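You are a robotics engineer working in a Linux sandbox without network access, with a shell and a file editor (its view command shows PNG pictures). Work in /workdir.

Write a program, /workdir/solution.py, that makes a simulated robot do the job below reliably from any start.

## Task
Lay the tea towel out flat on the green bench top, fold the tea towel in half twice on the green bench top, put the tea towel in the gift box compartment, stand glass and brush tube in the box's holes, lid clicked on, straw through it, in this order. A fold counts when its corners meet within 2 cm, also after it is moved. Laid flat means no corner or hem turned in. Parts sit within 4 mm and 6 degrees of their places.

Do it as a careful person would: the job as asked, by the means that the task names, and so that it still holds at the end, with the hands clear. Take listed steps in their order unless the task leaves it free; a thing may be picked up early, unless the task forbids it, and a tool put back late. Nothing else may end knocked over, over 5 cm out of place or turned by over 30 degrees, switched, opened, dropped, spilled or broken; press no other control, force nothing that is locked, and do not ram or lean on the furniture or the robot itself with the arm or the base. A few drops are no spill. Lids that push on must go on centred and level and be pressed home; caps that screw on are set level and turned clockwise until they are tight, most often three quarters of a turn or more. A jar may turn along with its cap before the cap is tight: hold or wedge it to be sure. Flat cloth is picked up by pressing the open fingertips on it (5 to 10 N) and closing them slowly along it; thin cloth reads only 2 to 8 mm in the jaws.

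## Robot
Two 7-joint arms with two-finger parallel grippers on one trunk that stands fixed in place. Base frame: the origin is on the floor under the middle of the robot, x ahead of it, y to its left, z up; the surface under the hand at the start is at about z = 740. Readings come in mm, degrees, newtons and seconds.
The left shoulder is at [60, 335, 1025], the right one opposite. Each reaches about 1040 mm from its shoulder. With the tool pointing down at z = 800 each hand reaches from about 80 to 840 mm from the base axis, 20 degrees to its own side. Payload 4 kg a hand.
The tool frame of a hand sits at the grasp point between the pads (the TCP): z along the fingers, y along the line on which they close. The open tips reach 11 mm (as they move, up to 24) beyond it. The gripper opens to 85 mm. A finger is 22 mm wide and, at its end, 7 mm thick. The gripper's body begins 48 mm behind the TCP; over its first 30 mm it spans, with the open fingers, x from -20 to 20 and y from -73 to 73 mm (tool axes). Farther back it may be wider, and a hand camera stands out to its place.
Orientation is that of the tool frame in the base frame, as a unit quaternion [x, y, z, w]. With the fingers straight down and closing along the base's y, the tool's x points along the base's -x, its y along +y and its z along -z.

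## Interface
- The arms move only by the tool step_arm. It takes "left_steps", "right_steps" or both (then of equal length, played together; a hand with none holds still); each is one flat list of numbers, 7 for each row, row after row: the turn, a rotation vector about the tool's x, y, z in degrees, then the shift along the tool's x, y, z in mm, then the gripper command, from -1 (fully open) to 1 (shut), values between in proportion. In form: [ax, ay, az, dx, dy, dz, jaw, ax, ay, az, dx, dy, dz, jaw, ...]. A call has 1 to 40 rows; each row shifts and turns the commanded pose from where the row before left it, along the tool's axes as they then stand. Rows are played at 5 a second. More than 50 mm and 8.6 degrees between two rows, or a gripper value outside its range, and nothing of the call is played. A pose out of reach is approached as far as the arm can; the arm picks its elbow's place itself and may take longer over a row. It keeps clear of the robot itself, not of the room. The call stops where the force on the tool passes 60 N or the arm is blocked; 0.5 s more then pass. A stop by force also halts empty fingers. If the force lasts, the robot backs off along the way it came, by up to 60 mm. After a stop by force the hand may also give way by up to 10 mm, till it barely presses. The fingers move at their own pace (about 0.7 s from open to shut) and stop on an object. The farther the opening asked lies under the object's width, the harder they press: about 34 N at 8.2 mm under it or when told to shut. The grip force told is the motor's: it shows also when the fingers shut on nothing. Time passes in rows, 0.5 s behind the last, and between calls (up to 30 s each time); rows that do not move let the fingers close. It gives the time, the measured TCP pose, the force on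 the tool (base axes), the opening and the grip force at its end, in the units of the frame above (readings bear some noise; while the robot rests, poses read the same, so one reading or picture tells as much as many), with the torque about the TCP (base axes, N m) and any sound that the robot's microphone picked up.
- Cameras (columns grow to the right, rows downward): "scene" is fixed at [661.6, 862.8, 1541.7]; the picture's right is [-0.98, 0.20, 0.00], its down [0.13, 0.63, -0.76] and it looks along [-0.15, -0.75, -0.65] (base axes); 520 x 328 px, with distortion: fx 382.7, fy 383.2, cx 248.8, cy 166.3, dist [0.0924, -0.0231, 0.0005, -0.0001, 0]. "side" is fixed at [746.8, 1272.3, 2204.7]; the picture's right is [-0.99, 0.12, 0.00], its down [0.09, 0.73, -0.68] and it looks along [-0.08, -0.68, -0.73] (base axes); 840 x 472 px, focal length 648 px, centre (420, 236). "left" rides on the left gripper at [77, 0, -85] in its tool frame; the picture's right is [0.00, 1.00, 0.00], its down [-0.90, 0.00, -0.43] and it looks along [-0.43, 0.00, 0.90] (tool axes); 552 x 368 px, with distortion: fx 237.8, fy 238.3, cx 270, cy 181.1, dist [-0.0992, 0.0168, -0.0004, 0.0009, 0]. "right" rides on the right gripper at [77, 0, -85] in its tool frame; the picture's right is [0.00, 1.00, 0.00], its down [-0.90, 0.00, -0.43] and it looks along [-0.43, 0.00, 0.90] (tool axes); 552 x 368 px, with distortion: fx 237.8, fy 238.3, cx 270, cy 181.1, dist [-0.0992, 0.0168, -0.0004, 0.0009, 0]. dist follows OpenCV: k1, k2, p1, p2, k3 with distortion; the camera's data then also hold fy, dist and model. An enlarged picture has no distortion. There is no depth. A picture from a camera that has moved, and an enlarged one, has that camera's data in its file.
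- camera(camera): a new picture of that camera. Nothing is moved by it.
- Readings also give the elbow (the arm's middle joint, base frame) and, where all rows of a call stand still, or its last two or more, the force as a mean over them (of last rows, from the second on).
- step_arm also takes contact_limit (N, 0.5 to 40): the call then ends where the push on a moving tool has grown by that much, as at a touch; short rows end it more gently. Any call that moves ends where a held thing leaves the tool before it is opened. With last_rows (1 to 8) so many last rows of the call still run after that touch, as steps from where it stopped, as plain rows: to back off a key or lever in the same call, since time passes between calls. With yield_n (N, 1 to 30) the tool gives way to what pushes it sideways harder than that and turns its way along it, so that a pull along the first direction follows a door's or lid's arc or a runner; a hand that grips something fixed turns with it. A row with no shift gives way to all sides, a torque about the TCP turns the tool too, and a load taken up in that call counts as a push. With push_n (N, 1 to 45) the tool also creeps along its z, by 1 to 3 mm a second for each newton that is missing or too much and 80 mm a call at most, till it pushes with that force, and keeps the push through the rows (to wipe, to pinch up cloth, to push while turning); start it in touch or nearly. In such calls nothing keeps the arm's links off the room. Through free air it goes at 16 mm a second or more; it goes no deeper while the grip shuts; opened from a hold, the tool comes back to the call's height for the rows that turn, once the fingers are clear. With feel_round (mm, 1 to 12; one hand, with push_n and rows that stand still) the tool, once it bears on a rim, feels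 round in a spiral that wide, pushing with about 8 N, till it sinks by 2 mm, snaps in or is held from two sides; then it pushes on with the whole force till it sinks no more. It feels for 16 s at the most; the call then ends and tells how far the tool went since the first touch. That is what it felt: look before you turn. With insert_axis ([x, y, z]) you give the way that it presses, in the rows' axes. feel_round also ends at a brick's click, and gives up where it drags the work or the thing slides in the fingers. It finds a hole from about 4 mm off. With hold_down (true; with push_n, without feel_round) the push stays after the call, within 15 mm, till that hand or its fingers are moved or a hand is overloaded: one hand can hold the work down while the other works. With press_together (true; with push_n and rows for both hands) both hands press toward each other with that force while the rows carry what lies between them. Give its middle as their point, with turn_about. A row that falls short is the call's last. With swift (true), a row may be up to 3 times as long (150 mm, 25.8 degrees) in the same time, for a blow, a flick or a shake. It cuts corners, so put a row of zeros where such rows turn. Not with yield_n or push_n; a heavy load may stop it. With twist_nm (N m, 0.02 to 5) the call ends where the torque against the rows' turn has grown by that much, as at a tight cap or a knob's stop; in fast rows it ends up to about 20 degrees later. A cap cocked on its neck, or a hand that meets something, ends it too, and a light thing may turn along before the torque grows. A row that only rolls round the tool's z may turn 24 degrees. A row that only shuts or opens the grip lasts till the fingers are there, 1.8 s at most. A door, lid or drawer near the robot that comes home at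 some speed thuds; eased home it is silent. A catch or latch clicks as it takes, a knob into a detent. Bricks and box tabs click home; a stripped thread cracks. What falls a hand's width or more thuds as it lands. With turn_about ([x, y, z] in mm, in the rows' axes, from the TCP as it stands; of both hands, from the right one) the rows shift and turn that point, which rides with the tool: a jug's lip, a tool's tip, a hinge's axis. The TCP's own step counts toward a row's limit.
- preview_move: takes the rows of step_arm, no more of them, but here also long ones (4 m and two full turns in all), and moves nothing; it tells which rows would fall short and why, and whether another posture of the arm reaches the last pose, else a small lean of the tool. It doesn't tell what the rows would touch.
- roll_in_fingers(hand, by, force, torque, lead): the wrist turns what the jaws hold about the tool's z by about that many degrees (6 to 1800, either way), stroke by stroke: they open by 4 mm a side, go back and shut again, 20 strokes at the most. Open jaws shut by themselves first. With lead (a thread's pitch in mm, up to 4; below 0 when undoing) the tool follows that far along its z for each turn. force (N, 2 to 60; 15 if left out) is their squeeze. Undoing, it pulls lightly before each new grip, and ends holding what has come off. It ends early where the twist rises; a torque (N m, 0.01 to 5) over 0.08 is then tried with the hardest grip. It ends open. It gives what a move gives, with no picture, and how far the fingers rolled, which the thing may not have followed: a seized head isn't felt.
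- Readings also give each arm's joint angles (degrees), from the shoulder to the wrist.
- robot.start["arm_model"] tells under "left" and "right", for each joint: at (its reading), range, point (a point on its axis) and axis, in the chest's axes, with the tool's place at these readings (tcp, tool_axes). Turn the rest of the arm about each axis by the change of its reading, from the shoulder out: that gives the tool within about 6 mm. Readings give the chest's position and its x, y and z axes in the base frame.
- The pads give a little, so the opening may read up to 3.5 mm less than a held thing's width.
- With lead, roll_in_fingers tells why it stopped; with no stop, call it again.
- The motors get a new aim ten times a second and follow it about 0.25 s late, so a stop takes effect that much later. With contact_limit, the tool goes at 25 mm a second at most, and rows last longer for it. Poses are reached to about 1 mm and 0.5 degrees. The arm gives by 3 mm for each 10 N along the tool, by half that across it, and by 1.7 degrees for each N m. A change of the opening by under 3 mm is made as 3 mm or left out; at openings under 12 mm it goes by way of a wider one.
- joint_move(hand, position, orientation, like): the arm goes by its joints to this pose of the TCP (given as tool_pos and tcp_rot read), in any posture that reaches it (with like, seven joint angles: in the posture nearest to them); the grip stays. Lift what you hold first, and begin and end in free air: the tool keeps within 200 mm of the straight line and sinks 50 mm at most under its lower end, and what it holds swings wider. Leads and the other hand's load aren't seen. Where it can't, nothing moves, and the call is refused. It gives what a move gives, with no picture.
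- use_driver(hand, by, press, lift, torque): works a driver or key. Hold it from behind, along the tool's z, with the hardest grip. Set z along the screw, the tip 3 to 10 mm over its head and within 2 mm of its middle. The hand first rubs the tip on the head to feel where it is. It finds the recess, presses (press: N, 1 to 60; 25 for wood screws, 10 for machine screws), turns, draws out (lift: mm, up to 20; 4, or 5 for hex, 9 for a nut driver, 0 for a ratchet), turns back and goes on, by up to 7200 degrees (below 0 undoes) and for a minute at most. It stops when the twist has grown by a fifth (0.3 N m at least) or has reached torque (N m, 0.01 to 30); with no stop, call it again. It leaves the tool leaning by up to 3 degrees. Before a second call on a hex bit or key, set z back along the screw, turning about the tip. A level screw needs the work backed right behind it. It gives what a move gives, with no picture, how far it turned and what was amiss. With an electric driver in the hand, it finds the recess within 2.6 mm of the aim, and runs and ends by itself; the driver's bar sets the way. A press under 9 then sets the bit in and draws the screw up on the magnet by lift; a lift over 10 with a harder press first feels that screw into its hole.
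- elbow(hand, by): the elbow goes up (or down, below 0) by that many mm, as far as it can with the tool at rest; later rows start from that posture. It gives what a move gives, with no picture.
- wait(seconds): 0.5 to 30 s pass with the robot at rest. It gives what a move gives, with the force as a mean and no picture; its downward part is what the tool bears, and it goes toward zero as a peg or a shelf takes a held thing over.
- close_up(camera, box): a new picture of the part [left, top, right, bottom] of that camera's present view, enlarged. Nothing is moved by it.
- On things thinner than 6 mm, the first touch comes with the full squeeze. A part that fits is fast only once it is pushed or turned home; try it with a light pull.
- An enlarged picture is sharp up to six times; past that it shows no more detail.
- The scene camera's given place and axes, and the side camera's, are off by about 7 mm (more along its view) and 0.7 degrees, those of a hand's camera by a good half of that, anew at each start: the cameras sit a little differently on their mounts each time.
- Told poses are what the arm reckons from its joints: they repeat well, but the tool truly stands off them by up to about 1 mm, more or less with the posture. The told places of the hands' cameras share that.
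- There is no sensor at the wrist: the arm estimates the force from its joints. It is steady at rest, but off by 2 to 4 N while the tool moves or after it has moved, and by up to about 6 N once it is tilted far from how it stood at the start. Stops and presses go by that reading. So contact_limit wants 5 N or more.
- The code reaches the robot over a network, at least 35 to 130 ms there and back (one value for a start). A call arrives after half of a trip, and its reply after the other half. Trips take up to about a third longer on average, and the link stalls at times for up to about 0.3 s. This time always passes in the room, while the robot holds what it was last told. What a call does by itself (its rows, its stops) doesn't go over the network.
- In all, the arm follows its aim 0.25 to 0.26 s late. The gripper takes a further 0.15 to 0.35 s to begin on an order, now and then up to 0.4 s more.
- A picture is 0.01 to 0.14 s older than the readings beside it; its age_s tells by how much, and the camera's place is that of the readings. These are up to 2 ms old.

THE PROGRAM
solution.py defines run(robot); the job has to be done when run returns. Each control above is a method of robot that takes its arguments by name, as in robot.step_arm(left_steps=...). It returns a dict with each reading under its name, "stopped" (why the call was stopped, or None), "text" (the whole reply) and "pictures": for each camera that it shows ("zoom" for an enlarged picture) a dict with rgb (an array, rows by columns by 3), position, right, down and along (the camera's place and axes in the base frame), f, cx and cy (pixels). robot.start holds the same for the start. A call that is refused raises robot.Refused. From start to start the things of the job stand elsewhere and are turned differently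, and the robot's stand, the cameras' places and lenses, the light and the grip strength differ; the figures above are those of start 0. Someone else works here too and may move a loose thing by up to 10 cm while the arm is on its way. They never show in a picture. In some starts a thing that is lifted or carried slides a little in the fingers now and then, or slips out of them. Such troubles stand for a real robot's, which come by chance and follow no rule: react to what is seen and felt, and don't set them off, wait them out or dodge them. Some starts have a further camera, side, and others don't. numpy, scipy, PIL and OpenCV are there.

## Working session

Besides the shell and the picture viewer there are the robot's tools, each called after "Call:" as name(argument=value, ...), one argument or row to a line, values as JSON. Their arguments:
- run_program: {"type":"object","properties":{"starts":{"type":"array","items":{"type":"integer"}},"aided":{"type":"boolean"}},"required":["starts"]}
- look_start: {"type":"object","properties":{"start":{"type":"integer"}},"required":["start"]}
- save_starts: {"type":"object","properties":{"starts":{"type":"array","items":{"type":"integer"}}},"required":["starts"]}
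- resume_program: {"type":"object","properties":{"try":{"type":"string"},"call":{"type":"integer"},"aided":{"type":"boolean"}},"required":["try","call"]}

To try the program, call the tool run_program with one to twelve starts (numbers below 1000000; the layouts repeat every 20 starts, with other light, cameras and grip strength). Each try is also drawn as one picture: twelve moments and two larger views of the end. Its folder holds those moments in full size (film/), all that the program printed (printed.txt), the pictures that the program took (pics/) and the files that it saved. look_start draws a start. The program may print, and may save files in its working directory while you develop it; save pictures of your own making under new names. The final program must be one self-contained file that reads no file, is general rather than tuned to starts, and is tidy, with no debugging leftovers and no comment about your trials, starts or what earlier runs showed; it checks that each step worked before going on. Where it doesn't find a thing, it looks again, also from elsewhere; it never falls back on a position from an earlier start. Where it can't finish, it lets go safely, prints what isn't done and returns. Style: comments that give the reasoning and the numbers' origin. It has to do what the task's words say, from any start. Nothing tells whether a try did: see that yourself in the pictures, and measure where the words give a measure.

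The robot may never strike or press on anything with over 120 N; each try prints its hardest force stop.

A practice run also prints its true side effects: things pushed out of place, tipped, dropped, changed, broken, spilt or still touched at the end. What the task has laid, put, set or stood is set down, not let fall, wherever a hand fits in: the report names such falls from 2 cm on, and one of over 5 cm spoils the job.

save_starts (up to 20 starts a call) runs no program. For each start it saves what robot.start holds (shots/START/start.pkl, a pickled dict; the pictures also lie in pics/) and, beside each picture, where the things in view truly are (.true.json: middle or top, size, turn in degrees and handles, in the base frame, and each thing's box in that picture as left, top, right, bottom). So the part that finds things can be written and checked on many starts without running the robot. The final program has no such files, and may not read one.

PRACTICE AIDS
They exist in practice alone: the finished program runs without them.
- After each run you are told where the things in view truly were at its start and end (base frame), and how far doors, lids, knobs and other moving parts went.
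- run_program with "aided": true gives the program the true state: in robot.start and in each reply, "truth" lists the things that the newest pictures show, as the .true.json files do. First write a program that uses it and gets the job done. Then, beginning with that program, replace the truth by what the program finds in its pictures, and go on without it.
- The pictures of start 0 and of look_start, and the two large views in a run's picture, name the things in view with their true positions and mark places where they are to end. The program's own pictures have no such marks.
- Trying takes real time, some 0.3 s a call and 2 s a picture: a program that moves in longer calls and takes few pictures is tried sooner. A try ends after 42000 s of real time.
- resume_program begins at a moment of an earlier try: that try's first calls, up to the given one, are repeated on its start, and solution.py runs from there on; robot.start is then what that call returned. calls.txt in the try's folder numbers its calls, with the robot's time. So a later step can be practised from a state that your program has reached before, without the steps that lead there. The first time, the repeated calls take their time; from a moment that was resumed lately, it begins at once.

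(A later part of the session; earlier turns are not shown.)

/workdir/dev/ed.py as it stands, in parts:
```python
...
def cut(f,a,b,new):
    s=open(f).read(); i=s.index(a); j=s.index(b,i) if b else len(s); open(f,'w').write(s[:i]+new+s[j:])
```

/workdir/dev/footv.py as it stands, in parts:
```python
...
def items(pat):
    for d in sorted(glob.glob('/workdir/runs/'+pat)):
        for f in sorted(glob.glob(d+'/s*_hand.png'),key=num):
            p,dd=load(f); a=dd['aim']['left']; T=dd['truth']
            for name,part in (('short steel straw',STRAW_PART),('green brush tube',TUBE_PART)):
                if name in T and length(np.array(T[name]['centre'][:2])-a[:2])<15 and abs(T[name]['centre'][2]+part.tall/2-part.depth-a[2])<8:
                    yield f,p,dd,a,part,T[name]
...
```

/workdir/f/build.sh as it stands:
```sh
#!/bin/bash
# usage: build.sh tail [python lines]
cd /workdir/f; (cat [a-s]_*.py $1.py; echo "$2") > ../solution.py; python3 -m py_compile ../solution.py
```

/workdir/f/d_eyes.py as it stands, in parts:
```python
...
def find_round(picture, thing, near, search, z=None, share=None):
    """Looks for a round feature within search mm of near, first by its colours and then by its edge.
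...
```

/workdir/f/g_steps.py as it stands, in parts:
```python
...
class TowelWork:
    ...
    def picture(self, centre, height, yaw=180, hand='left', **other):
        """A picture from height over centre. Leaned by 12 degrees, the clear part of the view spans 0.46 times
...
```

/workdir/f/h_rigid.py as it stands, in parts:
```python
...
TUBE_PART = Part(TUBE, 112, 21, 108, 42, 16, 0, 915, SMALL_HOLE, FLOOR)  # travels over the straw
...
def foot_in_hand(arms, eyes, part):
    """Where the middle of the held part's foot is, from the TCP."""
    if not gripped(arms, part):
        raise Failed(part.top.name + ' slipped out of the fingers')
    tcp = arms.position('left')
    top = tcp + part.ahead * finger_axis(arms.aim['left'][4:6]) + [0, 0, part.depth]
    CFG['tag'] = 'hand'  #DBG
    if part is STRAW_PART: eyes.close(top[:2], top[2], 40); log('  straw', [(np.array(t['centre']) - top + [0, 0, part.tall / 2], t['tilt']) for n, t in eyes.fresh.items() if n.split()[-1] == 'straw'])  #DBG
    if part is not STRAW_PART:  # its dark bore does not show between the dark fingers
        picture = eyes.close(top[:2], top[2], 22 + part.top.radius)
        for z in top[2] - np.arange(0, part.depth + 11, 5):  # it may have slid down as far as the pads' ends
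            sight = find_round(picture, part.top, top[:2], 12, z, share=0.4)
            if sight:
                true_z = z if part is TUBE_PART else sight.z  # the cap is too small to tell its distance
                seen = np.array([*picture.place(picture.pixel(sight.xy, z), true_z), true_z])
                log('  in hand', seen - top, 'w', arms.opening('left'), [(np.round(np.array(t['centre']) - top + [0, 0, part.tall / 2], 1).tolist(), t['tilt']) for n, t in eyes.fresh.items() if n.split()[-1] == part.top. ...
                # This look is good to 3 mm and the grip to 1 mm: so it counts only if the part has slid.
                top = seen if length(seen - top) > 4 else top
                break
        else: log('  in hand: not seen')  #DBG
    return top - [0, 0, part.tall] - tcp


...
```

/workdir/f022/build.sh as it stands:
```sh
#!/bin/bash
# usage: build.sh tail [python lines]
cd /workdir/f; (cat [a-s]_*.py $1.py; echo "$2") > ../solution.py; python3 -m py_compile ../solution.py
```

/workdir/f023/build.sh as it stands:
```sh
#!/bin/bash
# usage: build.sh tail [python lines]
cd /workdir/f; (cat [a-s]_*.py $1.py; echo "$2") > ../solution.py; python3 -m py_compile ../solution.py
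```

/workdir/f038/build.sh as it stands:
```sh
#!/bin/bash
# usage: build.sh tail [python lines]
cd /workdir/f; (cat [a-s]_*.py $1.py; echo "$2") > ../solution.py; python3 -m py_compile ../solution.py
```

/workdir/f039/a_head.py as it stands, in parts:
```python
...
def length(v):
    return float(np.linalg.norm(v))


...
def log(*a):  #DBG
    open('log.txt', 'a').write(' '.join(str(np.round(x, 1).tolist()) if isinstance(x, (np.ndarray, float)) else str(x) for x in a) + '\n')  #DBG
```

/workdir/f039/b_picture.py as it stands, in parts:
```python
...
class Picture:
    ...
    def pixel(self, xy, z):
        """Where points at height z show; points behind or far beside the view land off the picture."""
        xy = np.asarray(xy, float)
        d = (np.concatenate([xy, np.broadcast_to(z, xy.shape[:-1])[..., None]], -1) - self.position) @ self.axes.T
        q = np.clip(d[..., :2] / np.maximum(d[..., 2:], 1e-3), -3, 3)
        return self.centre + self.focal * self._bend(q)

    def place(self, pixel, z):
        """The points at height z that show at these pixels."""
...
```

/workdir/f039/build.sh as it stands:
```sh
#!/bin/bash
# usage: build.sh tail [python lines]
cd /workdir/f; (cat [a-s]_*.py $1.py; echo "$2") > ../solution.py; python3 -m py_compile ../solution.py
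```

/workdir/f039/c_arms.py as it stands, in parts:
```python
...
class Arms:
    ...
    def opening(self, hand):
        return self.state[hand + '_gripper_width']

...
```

```bash
cd /workdir; cat > /tmp/e.py <<'E'
exec(open('/workdir/dev/ed.py').read())
f='f/h_rigid.py'
cut(f,"        for z in top[2] - np.arange(0, part.depth + 11, 5)","    return top - [0, 0, part.tall] - tcp",'''        heights = top[2] - np.arange(0, part.depth + 11, 5)  # it may have slid down as far as the pads' ends
        sights = [(sight, z) for z in heights if (sight := find_round(picture, part.top, top[:2], 12, z, share=0.4))]
        if sights:
            # The tube's cap is too small to tell its distance: the least slide that fits is taken for it.
            sight, z = sights[0] if part is TUBE_PART else max(sights, key=lambda found: found[0].share)
            true_z = z if part is TUBE_PART else sight.z
            seen = np.array([*picture.place(picture.pixel(sight.xy, z), true_z), true_z])
            log('  in hand', seen - top, 'w', arms.opening('left'), [(np.round(np.array(t['centre']) - top + [0, 0, part.tall / 2], 1).tolist(), t['tilt']) for n, t in eyes.fresh.items() if n.split()[-1] == part.top.name.split()[-1]])  #DBG
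            if length(seen - top) > 4:  # this look is good to 3 mm and the grip to 1 mm
                top = seen
        else: log('  in hand: not seen')  #DBG
''')
E
python3 /tmp/e.py; cat f/g_steps.py
```

```text
# ---------------------------------------------------------------- the towel's steps
# The towel is worked on the free part of the bench, to the left of box and tray. The distances in
# the paths follow from its size: it hangs about 500 long from a corner, 270 from a long hem, 122
# from its middle line and 190 from its second crease.

CLAMP_Y = 640  # here the robot's stand leaves room under the bench's edge
FLOOR = BENCH + 4  # of the box
SLANT = heading([LONG, SHORT])  # of the towel's diagonal against its long side
PATIENCE = 2400  # seconds for the towel; one go at it takes about 300


class TowelWork:

    def __init__(self, arms, eyes, box, tray):
        self.arms, self.eyes, self.curl_limit = arms, eyes, 11
        for place in ((300, 660), (260, 620), (350, 700)):
            arms.move(left=view_aim(place, 1080, 180, 12))
            CFG['tag'] = 'edge'  #DBG
            self.edge = bench_edge(eyes.ahead())
            if self.edge:
                break
        else:
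            raise Failed("the bench's edge was not found")
        self.keep_clear_of(box, tray)
        log('edge', self.edge, 'y0', self.y0)  #DBG

    def time_left(self):
        return self.arms.state['time_s'] < PATIENCE

    def keep_clear_of(self, box, tray):
        self.box, self.tray = box, tray
        self.y0 = max(190, np.vstack([box.corners, tray.corners])[:, 1].max() + 55)  # room for a hand beside them
        self.middle = np.array([self.edge + 225, self.y0 + LONG / 2])  # of the towel when it is laid flat
        self.aside = np.array([self.edge + 150, self.y0 - 280, 1030, -135, 0, 0, 85])  # for the right hand

    def picture(self, centre, height, yaw=180, hand='left', **other):
        """A picture from height over centre. Leaned by 12 degrees, the clear part of the view spans 0.46 times
        the height ahead and back and 0.8 times it to each side. For reach, the hand looks on from further back."""
        for tilt in range(12, 40, 3):
            aim = view_aim(centre + height * np.tan(np.radians(tilt - 12)) * toward(yaw), BENCH + height, yaw, tilt)
            if length(aim[:3] - WRIST_BACK * finger_axis(aim[4:6]) - SHOULDER[hand]) < WRIST_REACH - 15:
                break
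        hover(self.arms, {hand: aim, **other})
        return self.eyes.ahead(hand)

    def look(self, centre, height, z=CLOTH_TOP, overhang=0, **view):
        CFG['tag'] = tag = view.pop('tag')  #DBG
        towel = Towel(self.picture(centre, height, **view), centre, self.edge - overhang, self.box, z)
        t = self.eyes.fresh.get('tea towel'); c = towel.true = t and np.array(t['own_corners'])  #DBG
        log(f'LOOK {NSHOT[0]}', tag, 't', self.arms.state['time_s'], 'real', round(time.time() - T0), towel.seen and ['whole' * towel.whole, round(float(towel.area) / LONG / SHORT, 2), towel.centre.round().tolist(), round(heading(towel.axis)), round(towel.long), round(towel.wide)])  #DBG
        if t: log('     true', c.astype(int).tolist(), 'open', str(t['lies_open']), 'top', t['top_z'], 'sides', [int(length(c[i] - c[(i + 1) % 4])) for i in range(4)], 'diag', int(length(c[0] - c[2])), int(length(c[1] - c[3])))  #DBG
        return towel

    def find(self, near, height=430, **options):
        """The whole towel, seen from about above its middle; looks from higher up and elsewhere if need be."""
        elsewhere = [(near, 540), ((self.edge + 200, 550), 540), ((self.edge + 450, 550), 500), ((self.edge + 300, 100), 540)]
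        for place, high in [(near, height)] + elsewhere:
            towel = self.look(place, high, right=self.aside, **options)
            if towel.seen and not towel.whole:
                towel = self.look(towel.centre, high, **options)
            if towel.seen and towel.whole:
                return towel
        raise Failed('the towel was not found')

    # ------------------------------------------------------------ laying it flat

    def in_reach(self, points):
        """Where the left hand can pinch with its fingers about upright, clear of the box and of the tray's tall parts."""
        distance = np.linalg.norm(points - SHOULDER['left'][:2], axis=1)
        return ((distance > 250) & (distance < 715) & (points[:, 0] > self.edge + 15)
                & (gap(points, self.box.corners) > 40) & (gap(points, self.tray.corners) > 85))

    def draw_out(self):
        """Lifts the towel that the left hand holds till it hangs free, and drags it down on the bench, away from
        the right hand. Gives the way of the drag."""
        arms = self.arms
        start, end = np.array([self.edge + 130, self.y0 + 10]), np.array([min(self.edge + 490, 725), min(self.y0 + 560, 800)])
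        along, here = unit(end - start), arms.tip('left')[:2]
        high = lambda xy: tip_aim('left', xy, 548, 180 + heading(along), lean=30 * unit(xy - SHOULDER['left'][:2]))
        # It is hoisted over the free bench, where it does no harm should it slip; from the box, it goes past the tray.
        hoist = [high(here), high(np.array([here[0], self.y0 + 60]))] if here[1] < self.y0 - 70 else [high(start + 140 * along)]
        lead(arms, [arms.lifted('left', BENCH + 150), *hoist], 45)
        lead(arms, high(start + 12 * along), 40, rest=3)
        lead(arms, tip_aim('left', end, 28, 180 + heading(along)), 38)
        return along

    def loosen(self, xy, level):
        """Undoes folds: a pinch on top takes only the uppermost layer, and the others fall open under it."""
        take(self.arms, lambda more: {'left': Pinch(xy, xy, 180 + heading(xy - SHOULDER['left'][:2]), 52 + 8 * more, level)})
        self.draw_out()
        set_down(self.arms, 'left')

    def stretch(self, tip, way, enough):
        """Draws the towel out by a corner that points along way. If it comes to lie longer than enough, its tail is
        the opposite corner, and the right hand takes that. Else the towel is set down. Gives its length."""
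        arms = self.arms
        # The corner has to point to the camera's side, which leads in the drag; else the cloth wraps round the fingers.
        middle = 180 + heading(tip - SHOULDER['left'][:2])  # of the wrist's range
        yaw = np.clip(nearest(180 + heading(way), middle), middle - 155, middle + 155)
        take(arms, lambda more: {'left': tip_pinch(tip, way, yaw, more)})
        along = self.draw_out()
        held = arms.tip('left')[:2]
        near = held - 450 * along
        towel = self.look(near, 330, yaw=heading(near - SHOULDER['right'][:2]) - 180, hand='right', tag='tail')
        tail = towel.farthest(-along) if towel.seen else held
        log('LONG', round(length(tail - held)), tail)  #DBG
        if length(tail - held) < enough:
            set_down(arms, 'left')
        else:
            # The right hand leans here and bears only on its fingertips' rear edges, so it takes hold further in.
            # Turned far from its arm's heading, it would have to lean its wrist against the left shoulder.
            way, middle = unit(towel.pointing(tail) + unit(tail - held)), heading(tail - SHOULDER['right'][:2]) - 180
            yaw = np.clip(nearest(heading(way), middle, 180), middle - 25, middle + 25)
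            take(arms, lambda more: {'right': tip_pinch(tail - 7 * way, way, yaw, more)})
        return length(tail - held)

    def open_up(self):
        """The hands hold a diagonal. Hung from it and dragged down, the towel shows its other corners as two peaks.
        The upper one shares a long hem with one end of the diagonal, and by that hem the towel is laid open.
        Tells whether the left end of the diagonal became the left end of that hem."""
        arms, line = self.arms, Line(self.arms)
        angle, span = 58, min(464, line.span + 12)  # at this heading either hem is in reach
        end = np.array([self.edge + 35, self.y0 + 25]) + span / 2 * toward(angle)
        # Under a taut diagonal the peaks curl and land turned in, so it is slack till they trail on the bench.
        at = lambda back, height, slack: [*(end + back * toward(angle - 90)), height, angle, span - slack, 0]
        line.go([[KEEP, KEEP, 110, KEEP, KEEP, 0], at(335, 280, 45)], 40, rest=2)
        line.go([at(160, 142, 45), at(0, 16, 0)], 32)
        set_down(arms, 'left')
        towel = self.look((self.edge + 290, self.y0 + 220), 430, tag='diag')
        if not towel.seen:
            raise Failed('the towel was not found')

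        def peak(tip, way):
            ring = [point for point in towel.outline if 345 < length(point - tip) < 445]
            if not ring:
                raise Failed('no third corner was found')
            corner = max(ring, key=lambda point: point @ way)
            log('THIRD', corner, round(length(tip - corner)), towel.true is not None and (towel.true[:, :2] - corner)[np.argmin(np.linalg.norm(towel.true[:, :2] - corner, axis=1))])  #DBG
            return corner, unit(tip - corner)

        # The upper layer shows all its stripes and the lower one few, and the two slant opposite ways.
        left_on_top = towel.stripes_slant(angle) < 0.07
        log('SLANT', round(float(towel.stripes_slant(angle)), 2))  #DBG
        if left_on_top:
            corner, along = peak(arms.tip('right')[:2], toward(angle - 65))
            take(arms, lambda more: {'left': hem_pinch(corner, along, -left_of(along), 240, more)})
        else:
            tip = towel.farthest(toward(angle + 10))
            way = unit(towel.pointing(tip) + toward(angle))
            corner, along = peak(tip - 24 * way, toward(angle - 115))
            set_down(arms, 'right')
            take(arms, lambda more: {'left': tip_pinch(tip, way, nearest(180 + heading(way), 240), more),
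                                     'right': hem_pinch(corner, along, left_of(along), -90, more)})
        # Smoothing will then draw it toward the corner that is held by the hem, so it is given room on that side.
        self.lay(Line(arms), self.middle[1] + (0 if left_on_top else 45))
        return not left_on_top

    def lay(self, line, y):
        """Lets the towel hang from a long hem and drags it away from the robot over the bench's edge, which
        turns the lower hem back."""
        at = lambda x, height, tilt=0: [self.edge + x, y, height, 90, LONG - 59, tilt]  # held inside its corners
        line.go([[KEEP, KEEP, 130, KEEP, KEEP, 0], at(75, 317), at(-30, 307), at(-30, 217)], 38, rest=3)
        # The last of the hem is let go a little over the bench, so that its pinched edge unrolls before it touches.
        line.go([at(65, 202), at(332, 38, 20)], 26)
        line.let_go([(0, 0, 0, 36), (2, 0, 24, 72), (4, 0, 48, 72), (6, 0, 72, 72), (10, 40, 72, 72)])

    def smooth(self, towel, tip_was_left):
        """Strokes out the far corners, which were held. The one held by its tip may have left a ridge along
        the diagonal, which a pull at the other one draws out. Tells whether the box left room for that."""
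        frame = towel.frame(Y)
        corners = [(frame[i], unit(unit(frame[i] - frame[j]) + unit(frame[i] - frame[3 - i]))) for i, j in ((0, 1), (3, 2))]
        sides, skew = towel.measures()
        pull = 22 if abs(skew) > 10 or min(sides[[1, 3]]) < LONG - 15 else 0
        log('STROKE', pull)  #DBG
        if min(gap((corner + 42 * out)[None], self.box.corners)[0] for corner, out in corners) < 25:
            log('  NO ROOM')  #DBG
            return False
        stroke(self.arms, corners if tip_was_left else corners[::-1], [pull, 0])
        return True

    def is_flat(self, towel, skew_limit=20):
        """A flat corner shows a patch of 400 to 600 square mm; a hem that is turned in takes 20 mm off a side."""
        sides, skew = towel.measures()
        return (towel.area > 0.97 * LONG * SHORT and min(map(towel.corner_patch, towel.corners(Y))) > 340
                and min(sides[[0, 2]]) > SHORT - 12 and min(sides[[1, 3]]) > LONG - 18 and abs(skew) < skew_limit)

    def curl(self, towel, end):
        """How high a corner stands up at the left (1) or right (-1) end. From above the middle a raised corner
        looks like a flat one; seen from beyond the end, it falls back against its hems."""
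        out = end * towel.axis * np.sign(towel.axis[1])
        other = self.look(towel.centre + 320 * out, 430, right=PARKED, tag='curl')
        if not other.seen:
            raise Failed('the towel was not found')
        heights = []
        for aside in (left_of(out), -left_of(out)):
            corner = towel.farthest(out + aside)
            slopes = [(corner - view.eye[:2]) @ (out + aside) / (view.eye[2] - BENCH) for view in (towel, other)]
            heights.append((towel.jut(towel.centre, out, aside) - other.jut(towel.centre, out, aside)) / (slopes[0] - slopes[1]))
            log('CURL', end, round(heights[-1], 1), 'true', towel.true is not None and towel.true[np.argmin(np.linalg.norm(towel.true[:, :2] - corner, axis=1)), 2] - 740, np.array(slopes))  #DBG
        return max(heights)

    def lay_flat(self, side):
        """Looks and takes the step that the towel's state asks for, until it lies flat. Gives its corners:
        right far, right near, left near, left far."""
        near, enough = (self.edge + 210, 450), 468  # its diagonal lies about 490 long from the fingers, a long hem 410
        strokes, short_draws, tip_was_left, same_diagonal = 0, 0, False, False
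        while self.time_left():
            towel = self.find(near, tag='state')
            share, corners = towel.area / (LONG * SHORT), towel.corners(Y)
            true = [int(towel.true[np.argmin(np.linalg.norm(towel.true[:, :2] - q, axis=1)), 2] - 740) for q in corners] if towel.true is not None else []  #DBG
            log('STATE', round(float(share), 2), 'patches', [int(towel.corner_patch(q)) for q in corners], 'sides', towel.measures()[0].astype(int).tolist(), 'skew', round(towel.measures()[1]), 'z', true, 'at', (towel.centre - self.middle).round().tolist())  #DBG
            lies_open = share > 0.85 and abs(towel.axis[1]) > 0.85 and length(towel.centre - self.middle) < 170
            if lies_open and strokes and self.is_flat(towel):
                # A corner that stands up may be turned in by the folds, most of all at the end that is laid over.
                if self.curl(towel, -side) < self.curl_limit and self.curl(towel, side) < self.curl_limit + 6:
                    return corners
                self.curl_limit += 1.5  # a crease can be too set to go
            elif lies_open and share > 0.9 and strokes < 2 + self.is_flat(towel, 28) and self.smooth(towel, tip_was_left):
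                near, strokes = towel.centre, strokes + 1
                continue
            strokes = 0
            if short_draws > 1 or 0.88 * towel.long * towel.wide < towel.area < 0.6 * LONG * SHORT:
                self.loosen(towel.centre, 2)
                near, short_draws = (self.edge + 350, 620), 0
                continue
            # Begun at one of its right corners, an open towel comes to lie the other way round, so that the corners
            # which were held hang free. A diagonal gets a second turn only if it has not left the towel skewed.
< truncated lines 228-234 >
... else enough
            drawn = self.stretch(tip, towel.pointing(tip), needed)
            short_draws = (short_draws + 1) * (drawn < min(435, needed))
            if drawn < needed:
                near, enough = (self.edge + 350, 600), max(enough - 10, 440)
            else:
                near, tip_was_left = self.middle, self.open_up()
        raise Failed('the towel does not lie flat')

    # ------------------------------------------------------------ folding

    def fold_once(self, corners):
        """Lifts the towel by its middle line, so that its halves hang together, and drags them over the bench's
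        edge, which keeps their corners from turning in."""
        right, left = corners[:2].mean(0), corners[2:].mean(0)
        along = unit(left - right)
        across = heading(corners[0] - corners[1] + corners[3] - corners[2])
        spots = {'right': (right + 22 * along, across - 90), 'left': (left - 22 * along, across + 270)}
        take(self.arms, lambda more: {hand: Pinch(at, at, yaw, 46) for hand, (at, yaw) in spots.items()})
        line = Line(self.arms)
        y = self.middle[1]
        at = lambda x, height, tilt: [self.edge + x, y, height, 90, line.span - 2, -tilt]
        line.go([[KEEP, KEEP, 160, KEEP, line.span - 2, 0], at(20, 160, 0), at(-34, 155, 0)], 36, rest=3)
        line.go([at(-34, 75, 12), at(40, 55, 25), at(120, 35, 35), at(190, 20, 35), at(215, 12, 35)], 20)
        line.let_go([(0, 0, 0, 26)] + [(0.57 * up, 0.82 * up, 26, 26) for up in (2, 6, 20, 45, 85)])  # along the fingers
        strip = self.find((self.edge + 160, y), 380, tag='fold1')
        k = strip.corners(Y); log('FOLD1', round(strip.long), round(strip.wide), [round(length(k[i] - k[i - 1])) for i in range(4)], 'patches', [int(strip.corner_patch(q)) for q in k[1:3]], strip.true is not None and sorted(np.round(a - b).tolist() for i, a in enumerate(strip.true) for b in strip.true[:i] if length(a - b) < 150))  #DBG
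        # The round of the crease adds about 9 mm; a lower corner that stuck out by 12 mm more would show here.
        upper_corners = min(strip.corner_patch(corner) for corner in strip.corners(Y)[1:3])
        if strip.long > LONG + 22 or strip.wide > SHORT / 2 + 20 or upper_corners < 340:
            raise Failed('the first fold is askew')
        return strip

    def at_edge(self, x, z):
        """The folded towel where it lies before the place for taking it, about x ahead."""
        towel = self.look((x, CLAMP_Y), 400, z, overhang=50, yaw=250, right=self.aside, tag='end')
        return towel if towel.seen and towel.whole else self.find((x, CLAMP_Y), z=z, overhang=50, tag='end')

    def strip_to_edge(self, strip, side):
        """Slides the strip round, its hems to that side, and on till 24 mm of it stand out over the bench's edge.
        Gives the hems' corner at that end."""
        yaw = nearest(heading(strip.axis), 90, 180) + 90
        slide(self.arms, {'left': [[*strip.centre, yaw], [self.edge + 290, CLAMP_Y - 20, 180 - 90 * side]]}, 0.5)
        x, ends = self.edge + 290, [self.edge + 20, self.edge - 24]  # the first pull also straightens it
        for attempt in range(5):
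            strip = self.at_edge(x, CLOTH_TOP)
            corners = strip.corners(X)[:2]
            axis = rectangle(strip.outline[strip.outline[:, 0] < corners[:, 0].min() + 230])[1]
            middle, along, end = corners.mean(0), toward(nearest(heading(axis), 0, 90)), ends[min(attempt, 1)]
            log('  end', corners.round().tolist(), 'along', heading(along))  #DBG
            # An end that droops seems to reach only just beyond the edge.
            if attempt > 1 and end - 8 < middle[0] < self.edge and abs(middle[1] - CLAMP_Y) < 30:
                return corners[int(side > 0)]
            slide(self.arms, {'left': [[*(middle + 55 * along), 180 + heading(along)], [end + 55, CLAMP_Y, 180]]}, 0.5)
            x = end + LONG / 2
        raise Failed("the towel could not be slid to the bench's edge")

    def fold_again(self, strip, side):
        """A pinch would shift the layers. So one end of the strip is taken where it stands out over the
        bench's edge, and laid over on the other end. The hems come to lie on the left (side 1) or right (-1)."""
        arms, edge = self.arms, self.edge
        beside = 62 * side  # from the hems to the fingers; nearer to them, the corners flop over
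        at = np.array([edge - 6, self.strip_to_edge(strip, side)[1] - beside])
        clamp(arms, at)
        held = lambda xy, height, tilt: tip_aim('left', xy, height, 270, lean=tilt * X)
        arc = lambda keys: [held(at + ahead * X, height, tilt) for ahead, height, tilt in between(keys, 3)]
        # First back, which draws the other end within reach of a hand that points toward the robot.
        lead(arms, arc([(0, 8, 57), (-64, 60, 55), (-142, 100, 50), (-85, 170, 20), (-10, 165, 0), (95, 110, -12)]), 30, rest=2)
        CFG['tag'] = 'far'  #DBG
        rest = Towel(self.eyes.close(at + 215 * X, BENCH + 7, 125), at + 215 * X, at[0] + 175, z=BENCH + 7)
        if not rest.seen:
            raise Failed("the strip's other end was not found")
        corner = rest.farthest(X + side * Y)
        end = rest.outline[abs(rest.outline[:, 1] - corner[1] + 35 * side) < 25, 0].max()
        # The flap in the jaws lands about 20 mm beyond them.
        goal = np.array([end - 20, corner[1] - beside])
        log('  far', corner, end, 'goal', goal, np.array(self.eyes.fresh.get('tea towel', {}).get('own_corners', 0)).astype(int).tolist())  #DBG
        # The flap has to fall forward, so the hand leans as far as its wrist can follow while it draws out.
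        wrist = lambda tilt: length([*(goal + 26 * X), BENCH + 20] - (WRIST_BACK + 24) * finger_axis(-tilt * X) - SHOULDER['left'])
        tilt = next((tilt for tilt in range(46, 25, -1) if wrist(tilt) < 712), 25)
        lead(arms, arc([(95, 110, -12), (150, 50, -tilt)]), 30)
        lead(arms, held(goal, 10, -tilt), 14)
        CFG['tag'] = 'f2over'; self.eyes.close(arms.tip('left')[:2], 750, 130); log('     over', tilt, arms.tip('left'), np.array(self.eyes.fresh.get('tea towel', {}).get('own_corners', 0)).astype(int).tolist(), [int(q) for q in arms.state['left_joint angles']])  #DBG
        unclamp(arms)
        stack = self.find(corner - [105, 70 * side], 330, z=BENCH + 10, tag='fold2')
        outermost = stack.farthest(X + side * Y)
        patch = stack.corner_patch(outermost)
        self.report('FOLD2 %d %d patch %d side %d' % (stack.long, stack.wide, patch, side), stack.true)  #DBG
        CFG['tag'] = 'f2corner'; self.eyes.close(stack.farthest(X + side * Y), 748, 70)  #DBG
        log('  beyond', outermost - corner)  #DBG
        # Lower layers that stick out by 10 mm swell the corner's patch to 770; a flap that overshoots moves the corner.
        if stack.long > LONG / 2 + 14 or stack.wide > SHORT / 2 + 14 or not 400 < patch < 770 or length(outermost - corner) > 14:
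            raise Failed('the second fold is askew')
        return stack

    def peek(self, tag):  #DBG
        CFG['tag'] = tag; self.eyes.close(self.arms.tip('left')[:2], self.arms.tip('left')[2], 110); t = self.eyes.fresh.get('tea towel')  #DBG
        self.report(tag.upper() + ' w %.1f' % self.arms.opening('left'), t and np.array(t['own_corners']))  #DBG

    def report(self, tag, c):  #DBG
        log(tag, c is not None and ['max', round(max(length(a - b) for a in c for b in c)), 'xy', round(max(length((a - b)[:2]) for a in c for b in c)), (c - [*c[:, :2].mean(0), 740]).round().astype(int).tolist()])  #DBG

    # ------------------------------------------------------------ into the box

    def corners_to_edge(self, stack, side):
        """Slides the stack round till its four corners stand out over the bench's edge by 34 mm, its diagonal
        square to that. Gives their place."""
        slant = -side * SLANT
        turn = 180 * side + slant - nearest(heading(stack.axis), 0, 180)
        slide(self.arms, {'left': [[*stack.centre, 190 - turn / 2], [self.edge + 155, CLAMP_Y, 190 + turn / 2]]}, 1.5)
        for attempt in range(4):
            stack = self.at_edge(self.edge + (100 if attempt else 155), BENCH + 8)
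            along = toward(nearest(heading(stack.axis), slant, 180))
            corner = stack.corners(along)[int(side < 0)]
            self.report('STACK %s %d %d %d' % (corner.round(), heading(along), stack.long, stack.wide), stack.true)  #DBG
            if attempt and -42 < corner[0] - self.edge < -12 and abs(corner[1] - CLAMP_Y) < 30:
                return corner
            offset = 85 * along + 70 * side * left_of(along)
            goal = [self.edge - 34, CLAMP_Y] + turned(offset, slant - heading(along))
            slide(self.arms, {'left': [[*(corner + offset), 180 + heading(along)], [*goal, 180 + slant]]}, 1.5)
        raise Failed("the towel could not be slid to the bench's edge")

    def way_in(self, side):
        """How a stack with its hems to that side is to lie in the box, same side up: how far its diagonal turns off
        the way from the left shoulder, which it should follow for reach, and the heading of its length."""
        outward = heading(self.box.compartment - SHOULDER['left'][:2])
        along = nearest(heading(self.box.axis) + 90, outward - side * SLANT, 180)
        return abs(along + side * SLANT - outward), along

    def put_in_box(self, stack, side):
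        """Takes the stack by its four corners, which keeps them together, and drags it down into the compartment."""
        arms = self.arms
        at = np.array([self.edge - 6, self.corners_to_edge(stack, side)[1]])
        hangs = np.hypot(LONG, SHORT) / 2 - 28
        clamp(arms, at)
        self.peek('clamped')  #DBG
        rise = [(0, 8, 57), (-4, 120, 35), (66, hangs + 90, 10)]
        lead(arms, [tip_aim('left', at + ahead * X, height, 270, lean=tilt * X) for ahead, height, tilt in between(rise, 3)], 40)
        self.keep_clear_of(*survey(arms, self.eyes, 'right'))
        arms.move(right=PARKED)
        middle, along = self.box.compartment, self.way_in(side)[1]
        way, yaw = toward(along + side * SLANT), along + side * SLANT + 270
        end = middle + 22 * toward(along) - (hangs - 28) / 2 * way  # off the middle, to leave the hand some room
        log('  carry', 'way', heading(way), 'side', side, 'yaw', yaw, 'end', end)  #DBG
        over = lambda ahead, height, tilt: tip_aim('left', end + ahead * way, height, yaw, lean=tilt * way)
        beside_box = tip_aim('left', np.array([end[0], self.y0 + 100]), hangs + 110, (270 + yaw) / 2)
        lead(arms, [beside_box, over(100, hangs + 110, 10), over(hangs + 45, hangs + 85, 10), over(hangs + 45, hangs + 10, 10)], 40, rest=3)
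        self.peek('hang')  #DBG
        keys = [(hangs + 45, hangs + 10, 10), (hangs - 20, hangs + 5, 10), (hangs * 0.55, hangs * 0.55, 22), (25, 38, 33), (0, 18, 33)]
        lead(arms, [over(*key) for key in between(keys, 3)], 22)
        self.peek('laid'); log('  laid', [int(q) for q in arms.state['left_joint angles']], arms.force('left'))  #DBG
        unclamp(arms)
        stripes = self.stripes_in_box()
        c = np.array(self.eyes.fresh['tea towel']['own_corners']) if 'tea towel' in self.eyes.fresh else None; self.report('BOX', c)  #DBG
        if c is not None: log('     in frame', [np.round(turned(k[:2] - c[:, :2].mean(0), -heading(way))).astype(int).tolist() for k in c], 'corner', np.round(turned(c[:, :2].mean(0) - middle, -along)), 'centre', np.round(turned(self.eyes.fresh['tea towel']['centre'][:2] - middle, -along)), 'top', self.eyes.fresh['tea towel']['top_z'], len(stripes) and np.round(rectangle(stripes)[2:]))  #DBG
        CFG['tag'] = 'boxcorner'; self.eyes.close(end - 20 * way, 752, 70)  #DBG
        # The stack's stripes span about 220 by 135 mm.
        if not len(stripes) or max(abs(np.subtract(rectangle(stripes)[2:], [220, 135]))) > 22:
            raise Failed('the towel does not lie folded in the box')

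    def stripes_in_box(self):
        """The points in and close round the compartment that show the towel's red stripes, if there are any to speak of."""
        grid = square(self.box.compartment, 200, 1.)
        CFG['tag'] = 'box'  #DBG
        yaw = 180 + heading(self.box.compartment - SHOULDER['left'][:2])
        red = is_red(self.picture(self.box.compartment, 400, yaw).colour(grid, FLOOR + 8))
        offsets = grid - self.box.compartment
        red &= (abs(offsets @ self.box.axis) < 125) & (abs(offsets @ left_of(self.box.axis)) < 165)
        return grid[red & (red.sum() > 300)]

    # ------------------------------------------------------------ starting afresh

    def lay_down(self):
        """Lays the towel on the free bench if a hand still holds it, and brings both hands up."""
        arms = self.arms
        holder = next((hand for hand in HANDS if holds(arms, hand)), None)
        rests = {'left': [self.edge + 200, 780, 1050, 180, 0, 0, 85], 'right': PARKED}
        for hand in HANDS:
            if hand != holder:
                arms.move(may_stop=True, **{hand: arms.shifted(hand, opening=max(34, arms.aim[hand][6]))})
                arms.home(hand)
                arms.move(**{hand: rests[hand]})
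        if holder:
            at = lambda x, y, height: tip_aim(holder, np.array([self.edge + x, self.y0 + y]), height, 225 if holder == 'left' else -135)
            arms.move(may_stop=True, speed=38, **{holder: [arms.lifted(holder, arms.aim[holder][2] + 80), at(170, 110, 480), at(300, 210, 30)]})
            set_down(arms, holder)
            arms.home(holder)

    def take_out_of_box(self):
        self.keep_clear_of(*survey(self.arms, self.eyes))
        stripes = self.stripes_in_box()
        if len(stripes):
            offset = turned(rectangle(stripes)[0] - self.box.compartment, -heading(self.box.axis))
            self.loosen(self.box.compartment + turned(offset.clip([-40, -65], [40, 65]), heading(self.box.axis)), 7)


def pack_towel(arms, eyes, box, tray):
    """Whatever step fails, the towel is put down and begun anew."""
    work, trouble = TowelWork(arms, eyes, box, tray), None
    for _ in range(10):
        try:
            if trouble:
                work.lay_down()
                work.take_out_of_box()
            # Turned over on its way into the box, the stack would have its layers shift by 10 mm; so it is folded to suit.
            side = min((1, -1), key=work.way_in)
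            strip = work.fold_once(work.lay_flat(side))
            return work.put_in_box(work.fold_again(strip, side), side)
        except (Failed, ValueError) as error:  # the latter where an outline lacks the part that is looked for
            log('FAILED', error, [l.strip().split(', in ')[1] for l in traceback.format_exc().split('\n') if ', in ' in l][1:])  #DBG
            trouble = error
            if not work.time_left():
                break
    work.lay_down()
    raise trouble
```

```bash
cd /workdir; cat f/f_towel.py f/g_cloth.py
```

```text
# ---------------------------------------------------------------- seeing the towel
# The towel is white with red stripes, a double one along each long hem and a single one along each
# short hem. Its size is as measured when it lies flat.

LONG, SHORT = 435., 290.
CLOTH_TOP = BENCH + 3


def is_cloth(rgb):
    return (ratios(rgb)[0] > 0.87) & (rgb[..., 0] > 85)


def is_red(rgb):
    r, b, _ = ratios(rgb)
    return (r > 1.4) & (b > 0.8)


def bench_edge(picture):
    """The x of the bench's near edge to the left of the robot, where dark floor turns into green; or None."""
    grid = square(np.array([270., 660.]), 130, 0.5)[::-1]
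    colours = picture.colour(grid, BENCH)
    green = is_green(colours) & (colours[..., 1] > 0.75 * BENCH_COLOUR[1])
    floor = ~green & (colours[..., 0] < 90)
    steps = cv2.blur(green.astype(np.float32), (1, 21), anchor=(0, 0)) * cv2.blur(floor.astype(np.float32), (1, 21), anchor=(0, 20))
    found = grid[steps.argmax(0), 0, 0][steps.max(0) > 0.7]
    return float(np.median(found)) if len(found) > 60 else None


class Towel:
    """The towel as one picture shows it: the bright patch with the most red in it, laid on a grid."""
    STEP = 1.5

    def __init__(self, picture, centre, nearest_x, box=None, z=CLOTH_TOP):
        self.eye, self.grid = picture.position, square(np.asarray(centre, float), 390, self.STEP)
        colours = picture.colour(self.grid, z)
        bright = (is_cloth(colours) & (self.grid[..., 0] > nearest_x)).astype(np.uint8)
        if box:  # as white as the towel: blot out its foot and its rim
            both = np.vstack([box.corners, picture.place(picture.pixel(box.corners, BOX_RIM), z)])
            hull = cv2.convexHull(np.int32(self._index(both)[:, ::-1]))
            cv2.polylines(cv2.fillConvexPoly(bright, hull, 0), [hull], True, 0, 12)
        bright = cv2.morphologyEx(bright, cv2.MORPH_CLOSE, np.ones((3, 3)))
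        count, labels = cv2.connectedComponents(bright)
        reds = np.bincount(labels[is_red(colours)], minlength=count + 1)[1:]
        self.seen = reds.max() * self.STEP ** 2 > 300
        if not self.seen:
            return
        border = max(cv2.findContours((labels == 1 + reds.argmax()).astype(np.uint8), cv2.RETR_EXTERNAL,
                                      cv2.CHAIN_APPROX_NONE)[0], key=len)
        self.cloth = cv2.fillPoly(np.zeros_like(bright), [border], 1) > 0
        self.white = self.cloth & (colours[..., 1] > 0.72 * np.nanmedian(colours[self.cloth][:, 1])) & (ratios(colours)[0] < 1.15)
        self.red = self.cloth & is_red(colours)
        self.outline = self.grid[border[:, 0, 1], border[:, 0, 0]]
        self.whole = not np.isnan(colours[cv2.dilate(self.cloth.astype(np.uint8), np.ones((7, 7))) > 0]).any()
        self.area = self.cloth.sum() * self.STEP ** 2
        self.centre, self.axis, self.long, self.wide = rectangle(self.outline)

    def _index(self, points):
        return np.round((self.grid[0, 0] - points) / self.STEP).astype(int)

    def _cloth_round(self, point, radius):
        points = self.grid[self.cloth]
        return points[np.linalg.norm(points - point, axis=1) < radius]

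    def farthest(self, way):
        return self.outline[np.argmax(self.outline @ way)]

    def tongue(self, allowed):
        """The allowed point of the outline that is most likely a free corner: a sharp one, and best
        one at which the stripes cross."""
        disc = np.linalg.norm(square(0, 60, self.STEP), axis=-1) < 60
        share = cv2.filter2D(self.cloth.astype(np.float32), -1, disc / disc.sum(), borderType=cv2.BORDER_CONSTANT)
        blunt, tips = share[tuple(self._index(self.outline).T)] + ~allowed(self.outline), []
        for _ in range(6):
            tip = self.outline[blunt.argmin()]
            tips.append((blunt.min() - 0.1 * (330 < self.corner_patch(tip) < 650), *tip))
            blunt[np.linalg.norm(self.outline - tip, axis=1) < 40] = 2
        self.tips = tips  #DBG
        return np.array(min(tips)[1:])

    def pointing(self, tip):
        return unit(tip - self._cloth_round(tip, 60).mean(0))

    def corners(self, along):
        """For a rectangular outline whose length lies about along: the corners at its rear end, right and
        left, then those at its front end, left and right."""
        axis = self.axis * np.sign(self.axis @ along)
        return np.array([self.farthest(a * axis + b * left_of(axis)) for a, b in ((-1, -1), (-1, 1), (1, 1), (1, -1))])

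    def measures(self):
        """When it lies open with its length along y: its right, near, left and far sides, and by how much
        the diagonal from its far right corner is longer than the other one."""
        corners = self.corners(np.array([0., 1.]))
        return (np.linalg.norm(corners - np.roll(corners, -1, axis=0), axis=1),
                length(corners[0] - corners[2]) - length(corners[1] - corners[3]))

    def frame(self, along):
        """The corners of the rectangle round it, in the same order."""
        return corners_of(self.centre, self.axis * np.sign(self.axis @ along), self.long, self.wide)[[0, 1, 3, 2]]

    def jut(self, middle, out, aside):
        """When it lies open round middle: how far the corner toward out (along its length) and aside seems
        to stand out beyond its two hems, summed over both."""
        a, b = (self.outline - middle) @ out, (self.outline - middle) @ aside
        return (a + b).max() - a[(a > 150) & (abs(b) < 90)].mean() - b[(b > 90) & (abs(a - 110) < 50)].mean()

    def stripes_slant(self, angle):
        """From -1 to 1: how far the stripes, which cross at right angles, are turned to the left of a heading."""
        along_x, along_y = np.gradient(cv2.GaussianBlur(self.red.astype(np.float32), (0, 0), 1.2))
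        return np.average(np.sin(4 * (np.arctan2(along_y, along_x) - np.radians(angle))), weights=np.hypot(along_x, along_y))

    def corner_patch(self, corner):
        """The area of the white patch that the stripes cut off at a corner. It shrinks if the corner is
        turned in, and it is lost if the stripes do not cross there."""
        _, labels, stats, middles = cv2.connectedComponentsWithStats(self.white.astype(np.uint8), connectivity=4)
        areas = stats[:, cv2.CC_STAT_AREA] * self.STEP ** 2
        near = np.linalg.norm(middles[:, ::-1] - self._index(corner), axis=1) * self.STEP < 22
        return float(max(areas[near & (areas < 900)], default=0))


# ---------------------------------------------------------------- handling cloth

X, Y = np.array([1., 0.]), np.array([0., 1.])


def tip_aim(hand, xy, height, yaw, opening=0., lean=(0., 0.), way=None, reach=WRIST_REACH):
    """The aim that puts the fingertips' lowest edge at xy, height over the bench. The hand leans further
    along way if the reach asks for it."""
    lean = lean_to_reach(hand, np.array([*xy, BENCH + 24 + height]), lean, way, reach)
    tip = np.array([*xy, BENCH + height + 9 * np.sin(np.radians(length(lean)))])
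    return np.array([*(tip - tip_length(opening) * finger_axis(lean)), yaw, *lean, opening])


def level_way(hand, xy, yaw):
    """The way in which a hand can lean for reach while both its fingertips stay level."""
    return toward(yaw) * np.sign(toward(yaw) @ (xy - SHOULDER[hand][:2]))


def with_jaw(aim, opening):
    """The gripper lags a row behind the arm, so it is often told the next row's opening."""
    return np.r_[aim[:6], opening]


def between(keys, parts):
    keys = np.array(keys, float)
    return [a + (b - a) * (i + 1) / parts for a, b in zip(keys, keys[1:]) for i in range(parts)]


def hover(arms, aims):
    """Brings hands to these aims from above; if they come from afar, then over the height of the straw."""
    paths = {}
    for hand, aim in aims.items():
        arms.unwind(hand)
        now = arms.aim[hand]
        clear = 950 if length(aim[:2] - now[:2]) > 200 and min(aim[1], now[1]) < 280 else 810
        paths[hand] = [raised(hand, now, clear), raised(hand, aim, clear), aim]
    arms.move(keep=True, **paths)


def holds(arms, hand):
    """Two layers read 2 to 3 mm in the jaws and four about 5; empty jaws read under 0.7."""
    return arms.aim[hand][6] == 0 and 0.9 < arms.opening(hand) < 25


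# The middle between the fingertips goes from start to end while they shut from the opening; level
# is the height of what the cloth lies on.
Pinch = namedtuple('Pinch', 'start end yaw opening level', defaults=[0])
PRESS = 2.4  # mm under the bench's top, which gives 5 to 10 N


def tip_pinch(tip, way, yaw, more):
    """Takes a corner that points along way from both its sides."""
    at = tip - (24 + 5 * more) * way
    return Pinch(at, at, yaw, 58 + 8 * more)


def hem_pinch(corner, along, inward, usual_yaw, more):
    """Takes a hem beside its corner. The outer finger starts on the bench and pushes the hem up against
    the inner one, which stays where it is."""
    opening = 52 + 8 * more
    start = corner + 23 * along + (opening / 2 - 6) * inward
    return Pinch(start, start + (opening / 2 - 4) * inward, nearest(heading(along), usual_yaw, 180), opening)


def pinch_aim(hand, spot, opening, height):
    travel, tilt = spot.end - spot.start, np.zeros(2)
    if length(travel):  # the outer finger has to be the lower one; the tilt also adds some reach
        tilt = lean_to_reach(hand, np.array([*spot.end, BENCH + 24]), 2 * unit(travel), travel, 724)
        outward = unit(travel) @ unit(spot.end - SHOULDER[hand][:2]) > 0.7
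        tilt = unit(tilt) * min(length(tilt), 7 if outward else 2)
    at = spot.start + travel * min(1, (spot.opening - opening) / (spot.opening - 4))
    height += spot.level + 0.6 * np.radians(length(tilt)) * max(0, opening / 2 - 9)
    return tip_aim(hand, at, height, spot.yaw, opening, tilt, level_way(hand, spot.start, spot.yaw), 724)


def pinch(arms, spots):
    """Presses the open fingertips on the cloth, shuts them along it and lifts a little. Gives the hands that missed."""
    at = lambda height: {hand: pinch_aim(hand, spot, spot.opening, height) for hand, spot in spots.items()}
    hover(arms, at(55))
    arms.move(speed=30, keep=True, **at(9))
    arms.move(speed=6, keep=True, **at(-PRESS))
    f0 = {h: arms.force(h)[2] for h in spots}  #DBG
    count, paths = int(np.ceil((max(spot.opening for spot in spots.values()) - 14) / 11.5)), {}
    for hand, spot in spots.items():
        openings = [*np.linspace(spot.opening, 14, count + 1), 0, 0]
        path = [with_jaw(pinch_aim(hand, spot, a, -PRESS), b) for a, b in zip(openings, openings[1:])]
        # Rows that stand still would wait for the fingers, so each one shifts a little.
        if length(spot.end - spot.start):
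            path[0][:2] += 2 * unit(spot.end - spot.start)
        else:
            for i in range(count + 1):
                path[i][:2] += (2 if i == 0 else (-1) ** i) * toward(spot.yaw)
        paths[hand] = path + [pinch_aim(hand, spot, 0, height) for height in (2 - PRESS, 3, 13, 25)]
    arms.move(**paths)
    for h in spots: log('  PINCH', h, 'OK' if holds(arms, h) else 'MISS', spots[h].start, 'yaw', round(spots[h].yaw), 'W', spots[h].opening, 'lean', arms.aim[h][4:6], 'F', f0[h], 'w', arms.opening(h))  #DBG
    missed = [hand for hand in spots if not holds(arms, hand)]
    if missed:
        arms.move(**{hand: arms.shifted(hand, opening=spots[hand].opening) for hand in missed})
    return missed


def take(arms, spots_for):
    """Pinches at spots_for(0); a hand that misses tries again, with a wider and deeper pinch."""
    todo = list(spots_for(0))
    for more in range(3):
        todo = pinch(arms, {hand: spots_for(more)[hand] for hand in todo})
        if not todo:
            return
    raise Failed('the towel could not be pinched')


def set_down(arms, hand):
    """Lowers the cloth that a hand holds to the bench, opens and rises."""
    xy, aim = arms.tip(hand)[:2], arms.aim[hand]
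    slant = abs(arms.rotation(hand).apply([0, 1, 0])[2]) * 17
    at = lambda height, opening: tip_aim(hand, xy, height, aim[3], opening, aim[4:6])
    arms.move(**{hand: [at(15, 0), at(10, 0), with_jaw(at(10, 0), 34), at(11 + slant, 34), at(21 + slant, 34), at(85, 34)]})


class Line:
    """Both hands as they hold one line of the towel. A pose is x and y of the line's middle, the fingertips'
    height, the heading from the right hand to the left one, their distance, and the angle by which
    the fingers point away from the robot."""

    def __init__(self, arms):
        right, left = arms.tip('right'), arms.tip('left')
        middle, across = (right + left) / 2, (left - right)[:2]
        self.arms, self.span = arms, length(across)
        self.pose = np.array([*middle[:2], middle[2] - BENCH, heading(across), self.span, 0])
        self.yaw = {hand: arms.aim[hand][3] - heading(across) for hand in HANDS}

    def _aim(self, hand, pose, opening=0.):
        xy = pose[:2] + (1 if hand == 'left' else -1) * pose[4] / 2 * toward(pose[3])
        lean = -pose[5] * left_of(toward(pose[3]))
        if hand == 'right':  # close to the trunk its wrist has to keep off the left shoulder
            lean = lean + unit(xy - SHOULDER[hand][:2]) * np.clip((300 - xy[0]) / 4, 0, 25) * np.clip(pose[2] / 120, 0, 1)
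        return tip_aim(hand, xy, pose[2], pose[3] + self.yaw[hand], opening, lean, reach=705)

    def go(self, poses, speed, rest=0):
        paths = {hand: [] for hand in HANDS}
        for pose in poses:
            step = np.nan_to_num(pose - self.pose)
            way = length(step[:3]) + abs(np.radians(step[3])) * self.pose[4] / 2 + abs(step[4]) / 2
            count = int(np.ceil(max(1, way / speed, abs(step[3]) / 7, abs(step[5]) / 7)))
            for hand in HANDS:
                paths[hand] += [self._aim(hand, self.pose + step * (i + 1) / count) for i in range(count)]
            self.pose = self.pose + step
        self.arms.move(speed=49, rest=rest, **paths)
        if not all(holds(self.arms, hand) for hand in HANDS):
            raise Failed('the towel slipped out of the fingers')

    def let_go(self, rows):
        """Each row gives the shift along x, the rise, the opening that the fingers have by then and the one
        they are told."""
        self.arms.move(**{hand: [with_jaw(self._aim(hand, self.pose + [ahead, 0, rise, 0, 0, 0], opening), told)
                                 for ahead, rise, opening, told in rows] for hand in HANDS})


def slide(arms, paths, height):
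    """Presses the open fingertips on the cloth and slides it along the bench. A path is a start and an end,
    each x, y and yaw. All layers under the fingertips move as one."""
    at = lambda hand, p, z: tip_aim(hand, p[:2], z, p[2], 85, way=level_way(hand, np.array(p[:2]), p[2]), reach=705)
    hover(arms, {hand: at(hand, path[0], 60) for hand, path in paths.items()})
    arms.move(speed=30, keep=True, **{hand: at(hand, path[0], 16) for hand, path in paths.items()})
    arms.move(speed=6, keep=True, **{hand: at(hand, path[0], height) for hand, path in paths.items()})
    f0 = [arms.force(h)[2] for h in paths]  #DBG
    steps = [np.subtract(end, start) for start, end in paths.values()]
    count = int(np.ceil(max(max(1, length(step[:2]) / 14, abs(step[2]) / 5) for step in steps)))
    arms.move(keep=True, rest=1, **{hand: [at(hand, p, height) for p in between(path, count)] for hand, path in paths.items()})
    log('  slide', [np.round(p).tolist() for p in paths.values()], 'F', f0, [arms.force(h).tolist() for h in paths])  #DBG
    arms.move(speed=[8, 40], **{hand: [at(hand, path[1], 14), at(hand, path[1], 70)] for hand, path in paths.items()})


def stroke(arms, corners, pulls):
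    """Strokes each corner outward with the shut fingertips, just over the cloth, which unrolls a curled one.
    First they may press on the cloth and pull it so far, which draws out a ridge that runs across."""
    paths, speeds = [], []
    for (corner, out), pull in zip(corners, pulls):
        yaw = nearest(heading(out) + 90, 180 + heading(corner - SHOULDER['left'][:2]), 180)
        keys = [(-58, 45, 45), (-58, 10, 25)] + [(-58, -1.5, 6), (pull - 58, -1.5, 11)] * (pull > 0)
        keys += [(pull - 48, 2.8, 13), (pull + 12, 2.8, 16), (pull + 20, 45, 45)]
        paths += [tip_aim('left', corner + ahead * out, height, yaw) for ahead, height, _ in keys]
        speeds += [speed for *_, speed in keys]
    hover(arms, {'left': paths[0]})
    arms.move(left=paths, speed=speeds)


def pad_aim(point, yaw, lean, opening):
    """For a leaned hand with one finger under the other: the aim that puts the lower pad's tip at a point."""
    across = orientation(yaw, *lean).apply([0, 1, 0])
    tcp = point - tip_length(opening) * finger_axis(lean) + opening / 2 * across * np.sign(across[2])
    return np.array([*tcp, yaw, *lean, opening])


def clamp(arms, at):
    """Takes cloth that stands out over the bench's edge by its faces, which unlike a pinch leaves its layers
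    as they lie. The lower finger comes in well under the cloth, which may droop, rises to at, and the upper one shuts on it."""
    aim = lambda back, rise, opening=80., tilt=57: pad_aim(np.array([at[0] - back, at[1], BENCH + rise]), 270, tilt * X, opening)
    hover(arms, {'left': aim(60, 70, tilt=30)})
    arms.move(left=[aim(65, -5), aim(60, -42)], keep=True)
    arms.move(left=aim(0, -42), speed=14, keep=True)
    arms.move(left=[aim(0, -2, opening) for opening in np.linspace(80, 0, 8)] + [aim(0, rise, 0) for rise in (0, 2, 4)],
              speed=11, keep=True)
    log('  CLAMP', arms.opening('left'), arms.force('left'), [int(q) for q in arms.state['left_joint angles']])  #DBG
    if not holds(arms, 'left'):
        raise Failed("the towel could not be taken at the bench's edge")


def lead(arms, aims, speed, rest=0, **other):
    """Moves the cloth that the left hand holds."""
    arms.move(left=aims, speed=speed, rest=rest, keep=True, **other)
    if not holds(arms, 'left'):
        raise Failed('the towel slipped out of the fingers')


def unclamp(arms):
    """Opens a little and draws the lower finger out from under the cloth."""
    aim, tip = arms.aim['left'].copy(), arms.tip('left')
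    at = lambda back, rise, opening=24: pad_aim(tip + [*(-back * unit(aim[4:6])), rise], aim[3], aim[4:6], opening)
    arms.move(left=[with_jaw(at(0, 2, 0), 24), at(1, 2), at(3, 2), at(10, 3), at(26, 12)], speed=10, keep=True)
    xy, height = arms.tip('left')[:2], arms.tip('left')[2] - BENCH
    arms.move(left=[tip_aim('left', xy, height + up, aim[3], 24, share * aim[4:6]) for up, share in ((40, 0.8), (130, 0))], speed=35)
```

```bash
cd /workdir; f/build.sh t_run; for l in 0 2 8 13; do ALL=1 timeout 250 python3 dev/dryc.py $l q 2>&1 | tail -4; done
```

```text
-- out
JOINT MOVE left [-4. 15. -4. 79.  1. 86. -0.]
JOINT MOVE right [-21.  17. -28.  79.   8.  86.  -7.]
done 359.60000000000014
-- out
JOINT MOVE left [-4. 15. -4. 79.  1. 86. -0.]
JOINT MOVE right [-21.  17. -28.  79.   8.  86.  -7.]
done 358.8000000000001
-- out
JOINT MOVE left [-4. 15. -4. 79.  1. 86. -0.]
JOINT MOVE right [-21.  17. -28.  79.   8.  86.  -7.]
done 363.20000000000005
-- out
JOINT MOVE left [-4. 15. -4. 79.  1. 86. -0.]
JOINT MOVE right [-21.  17. -28.  79.   8.  86.  -7.]
done 354.80000000000007
```

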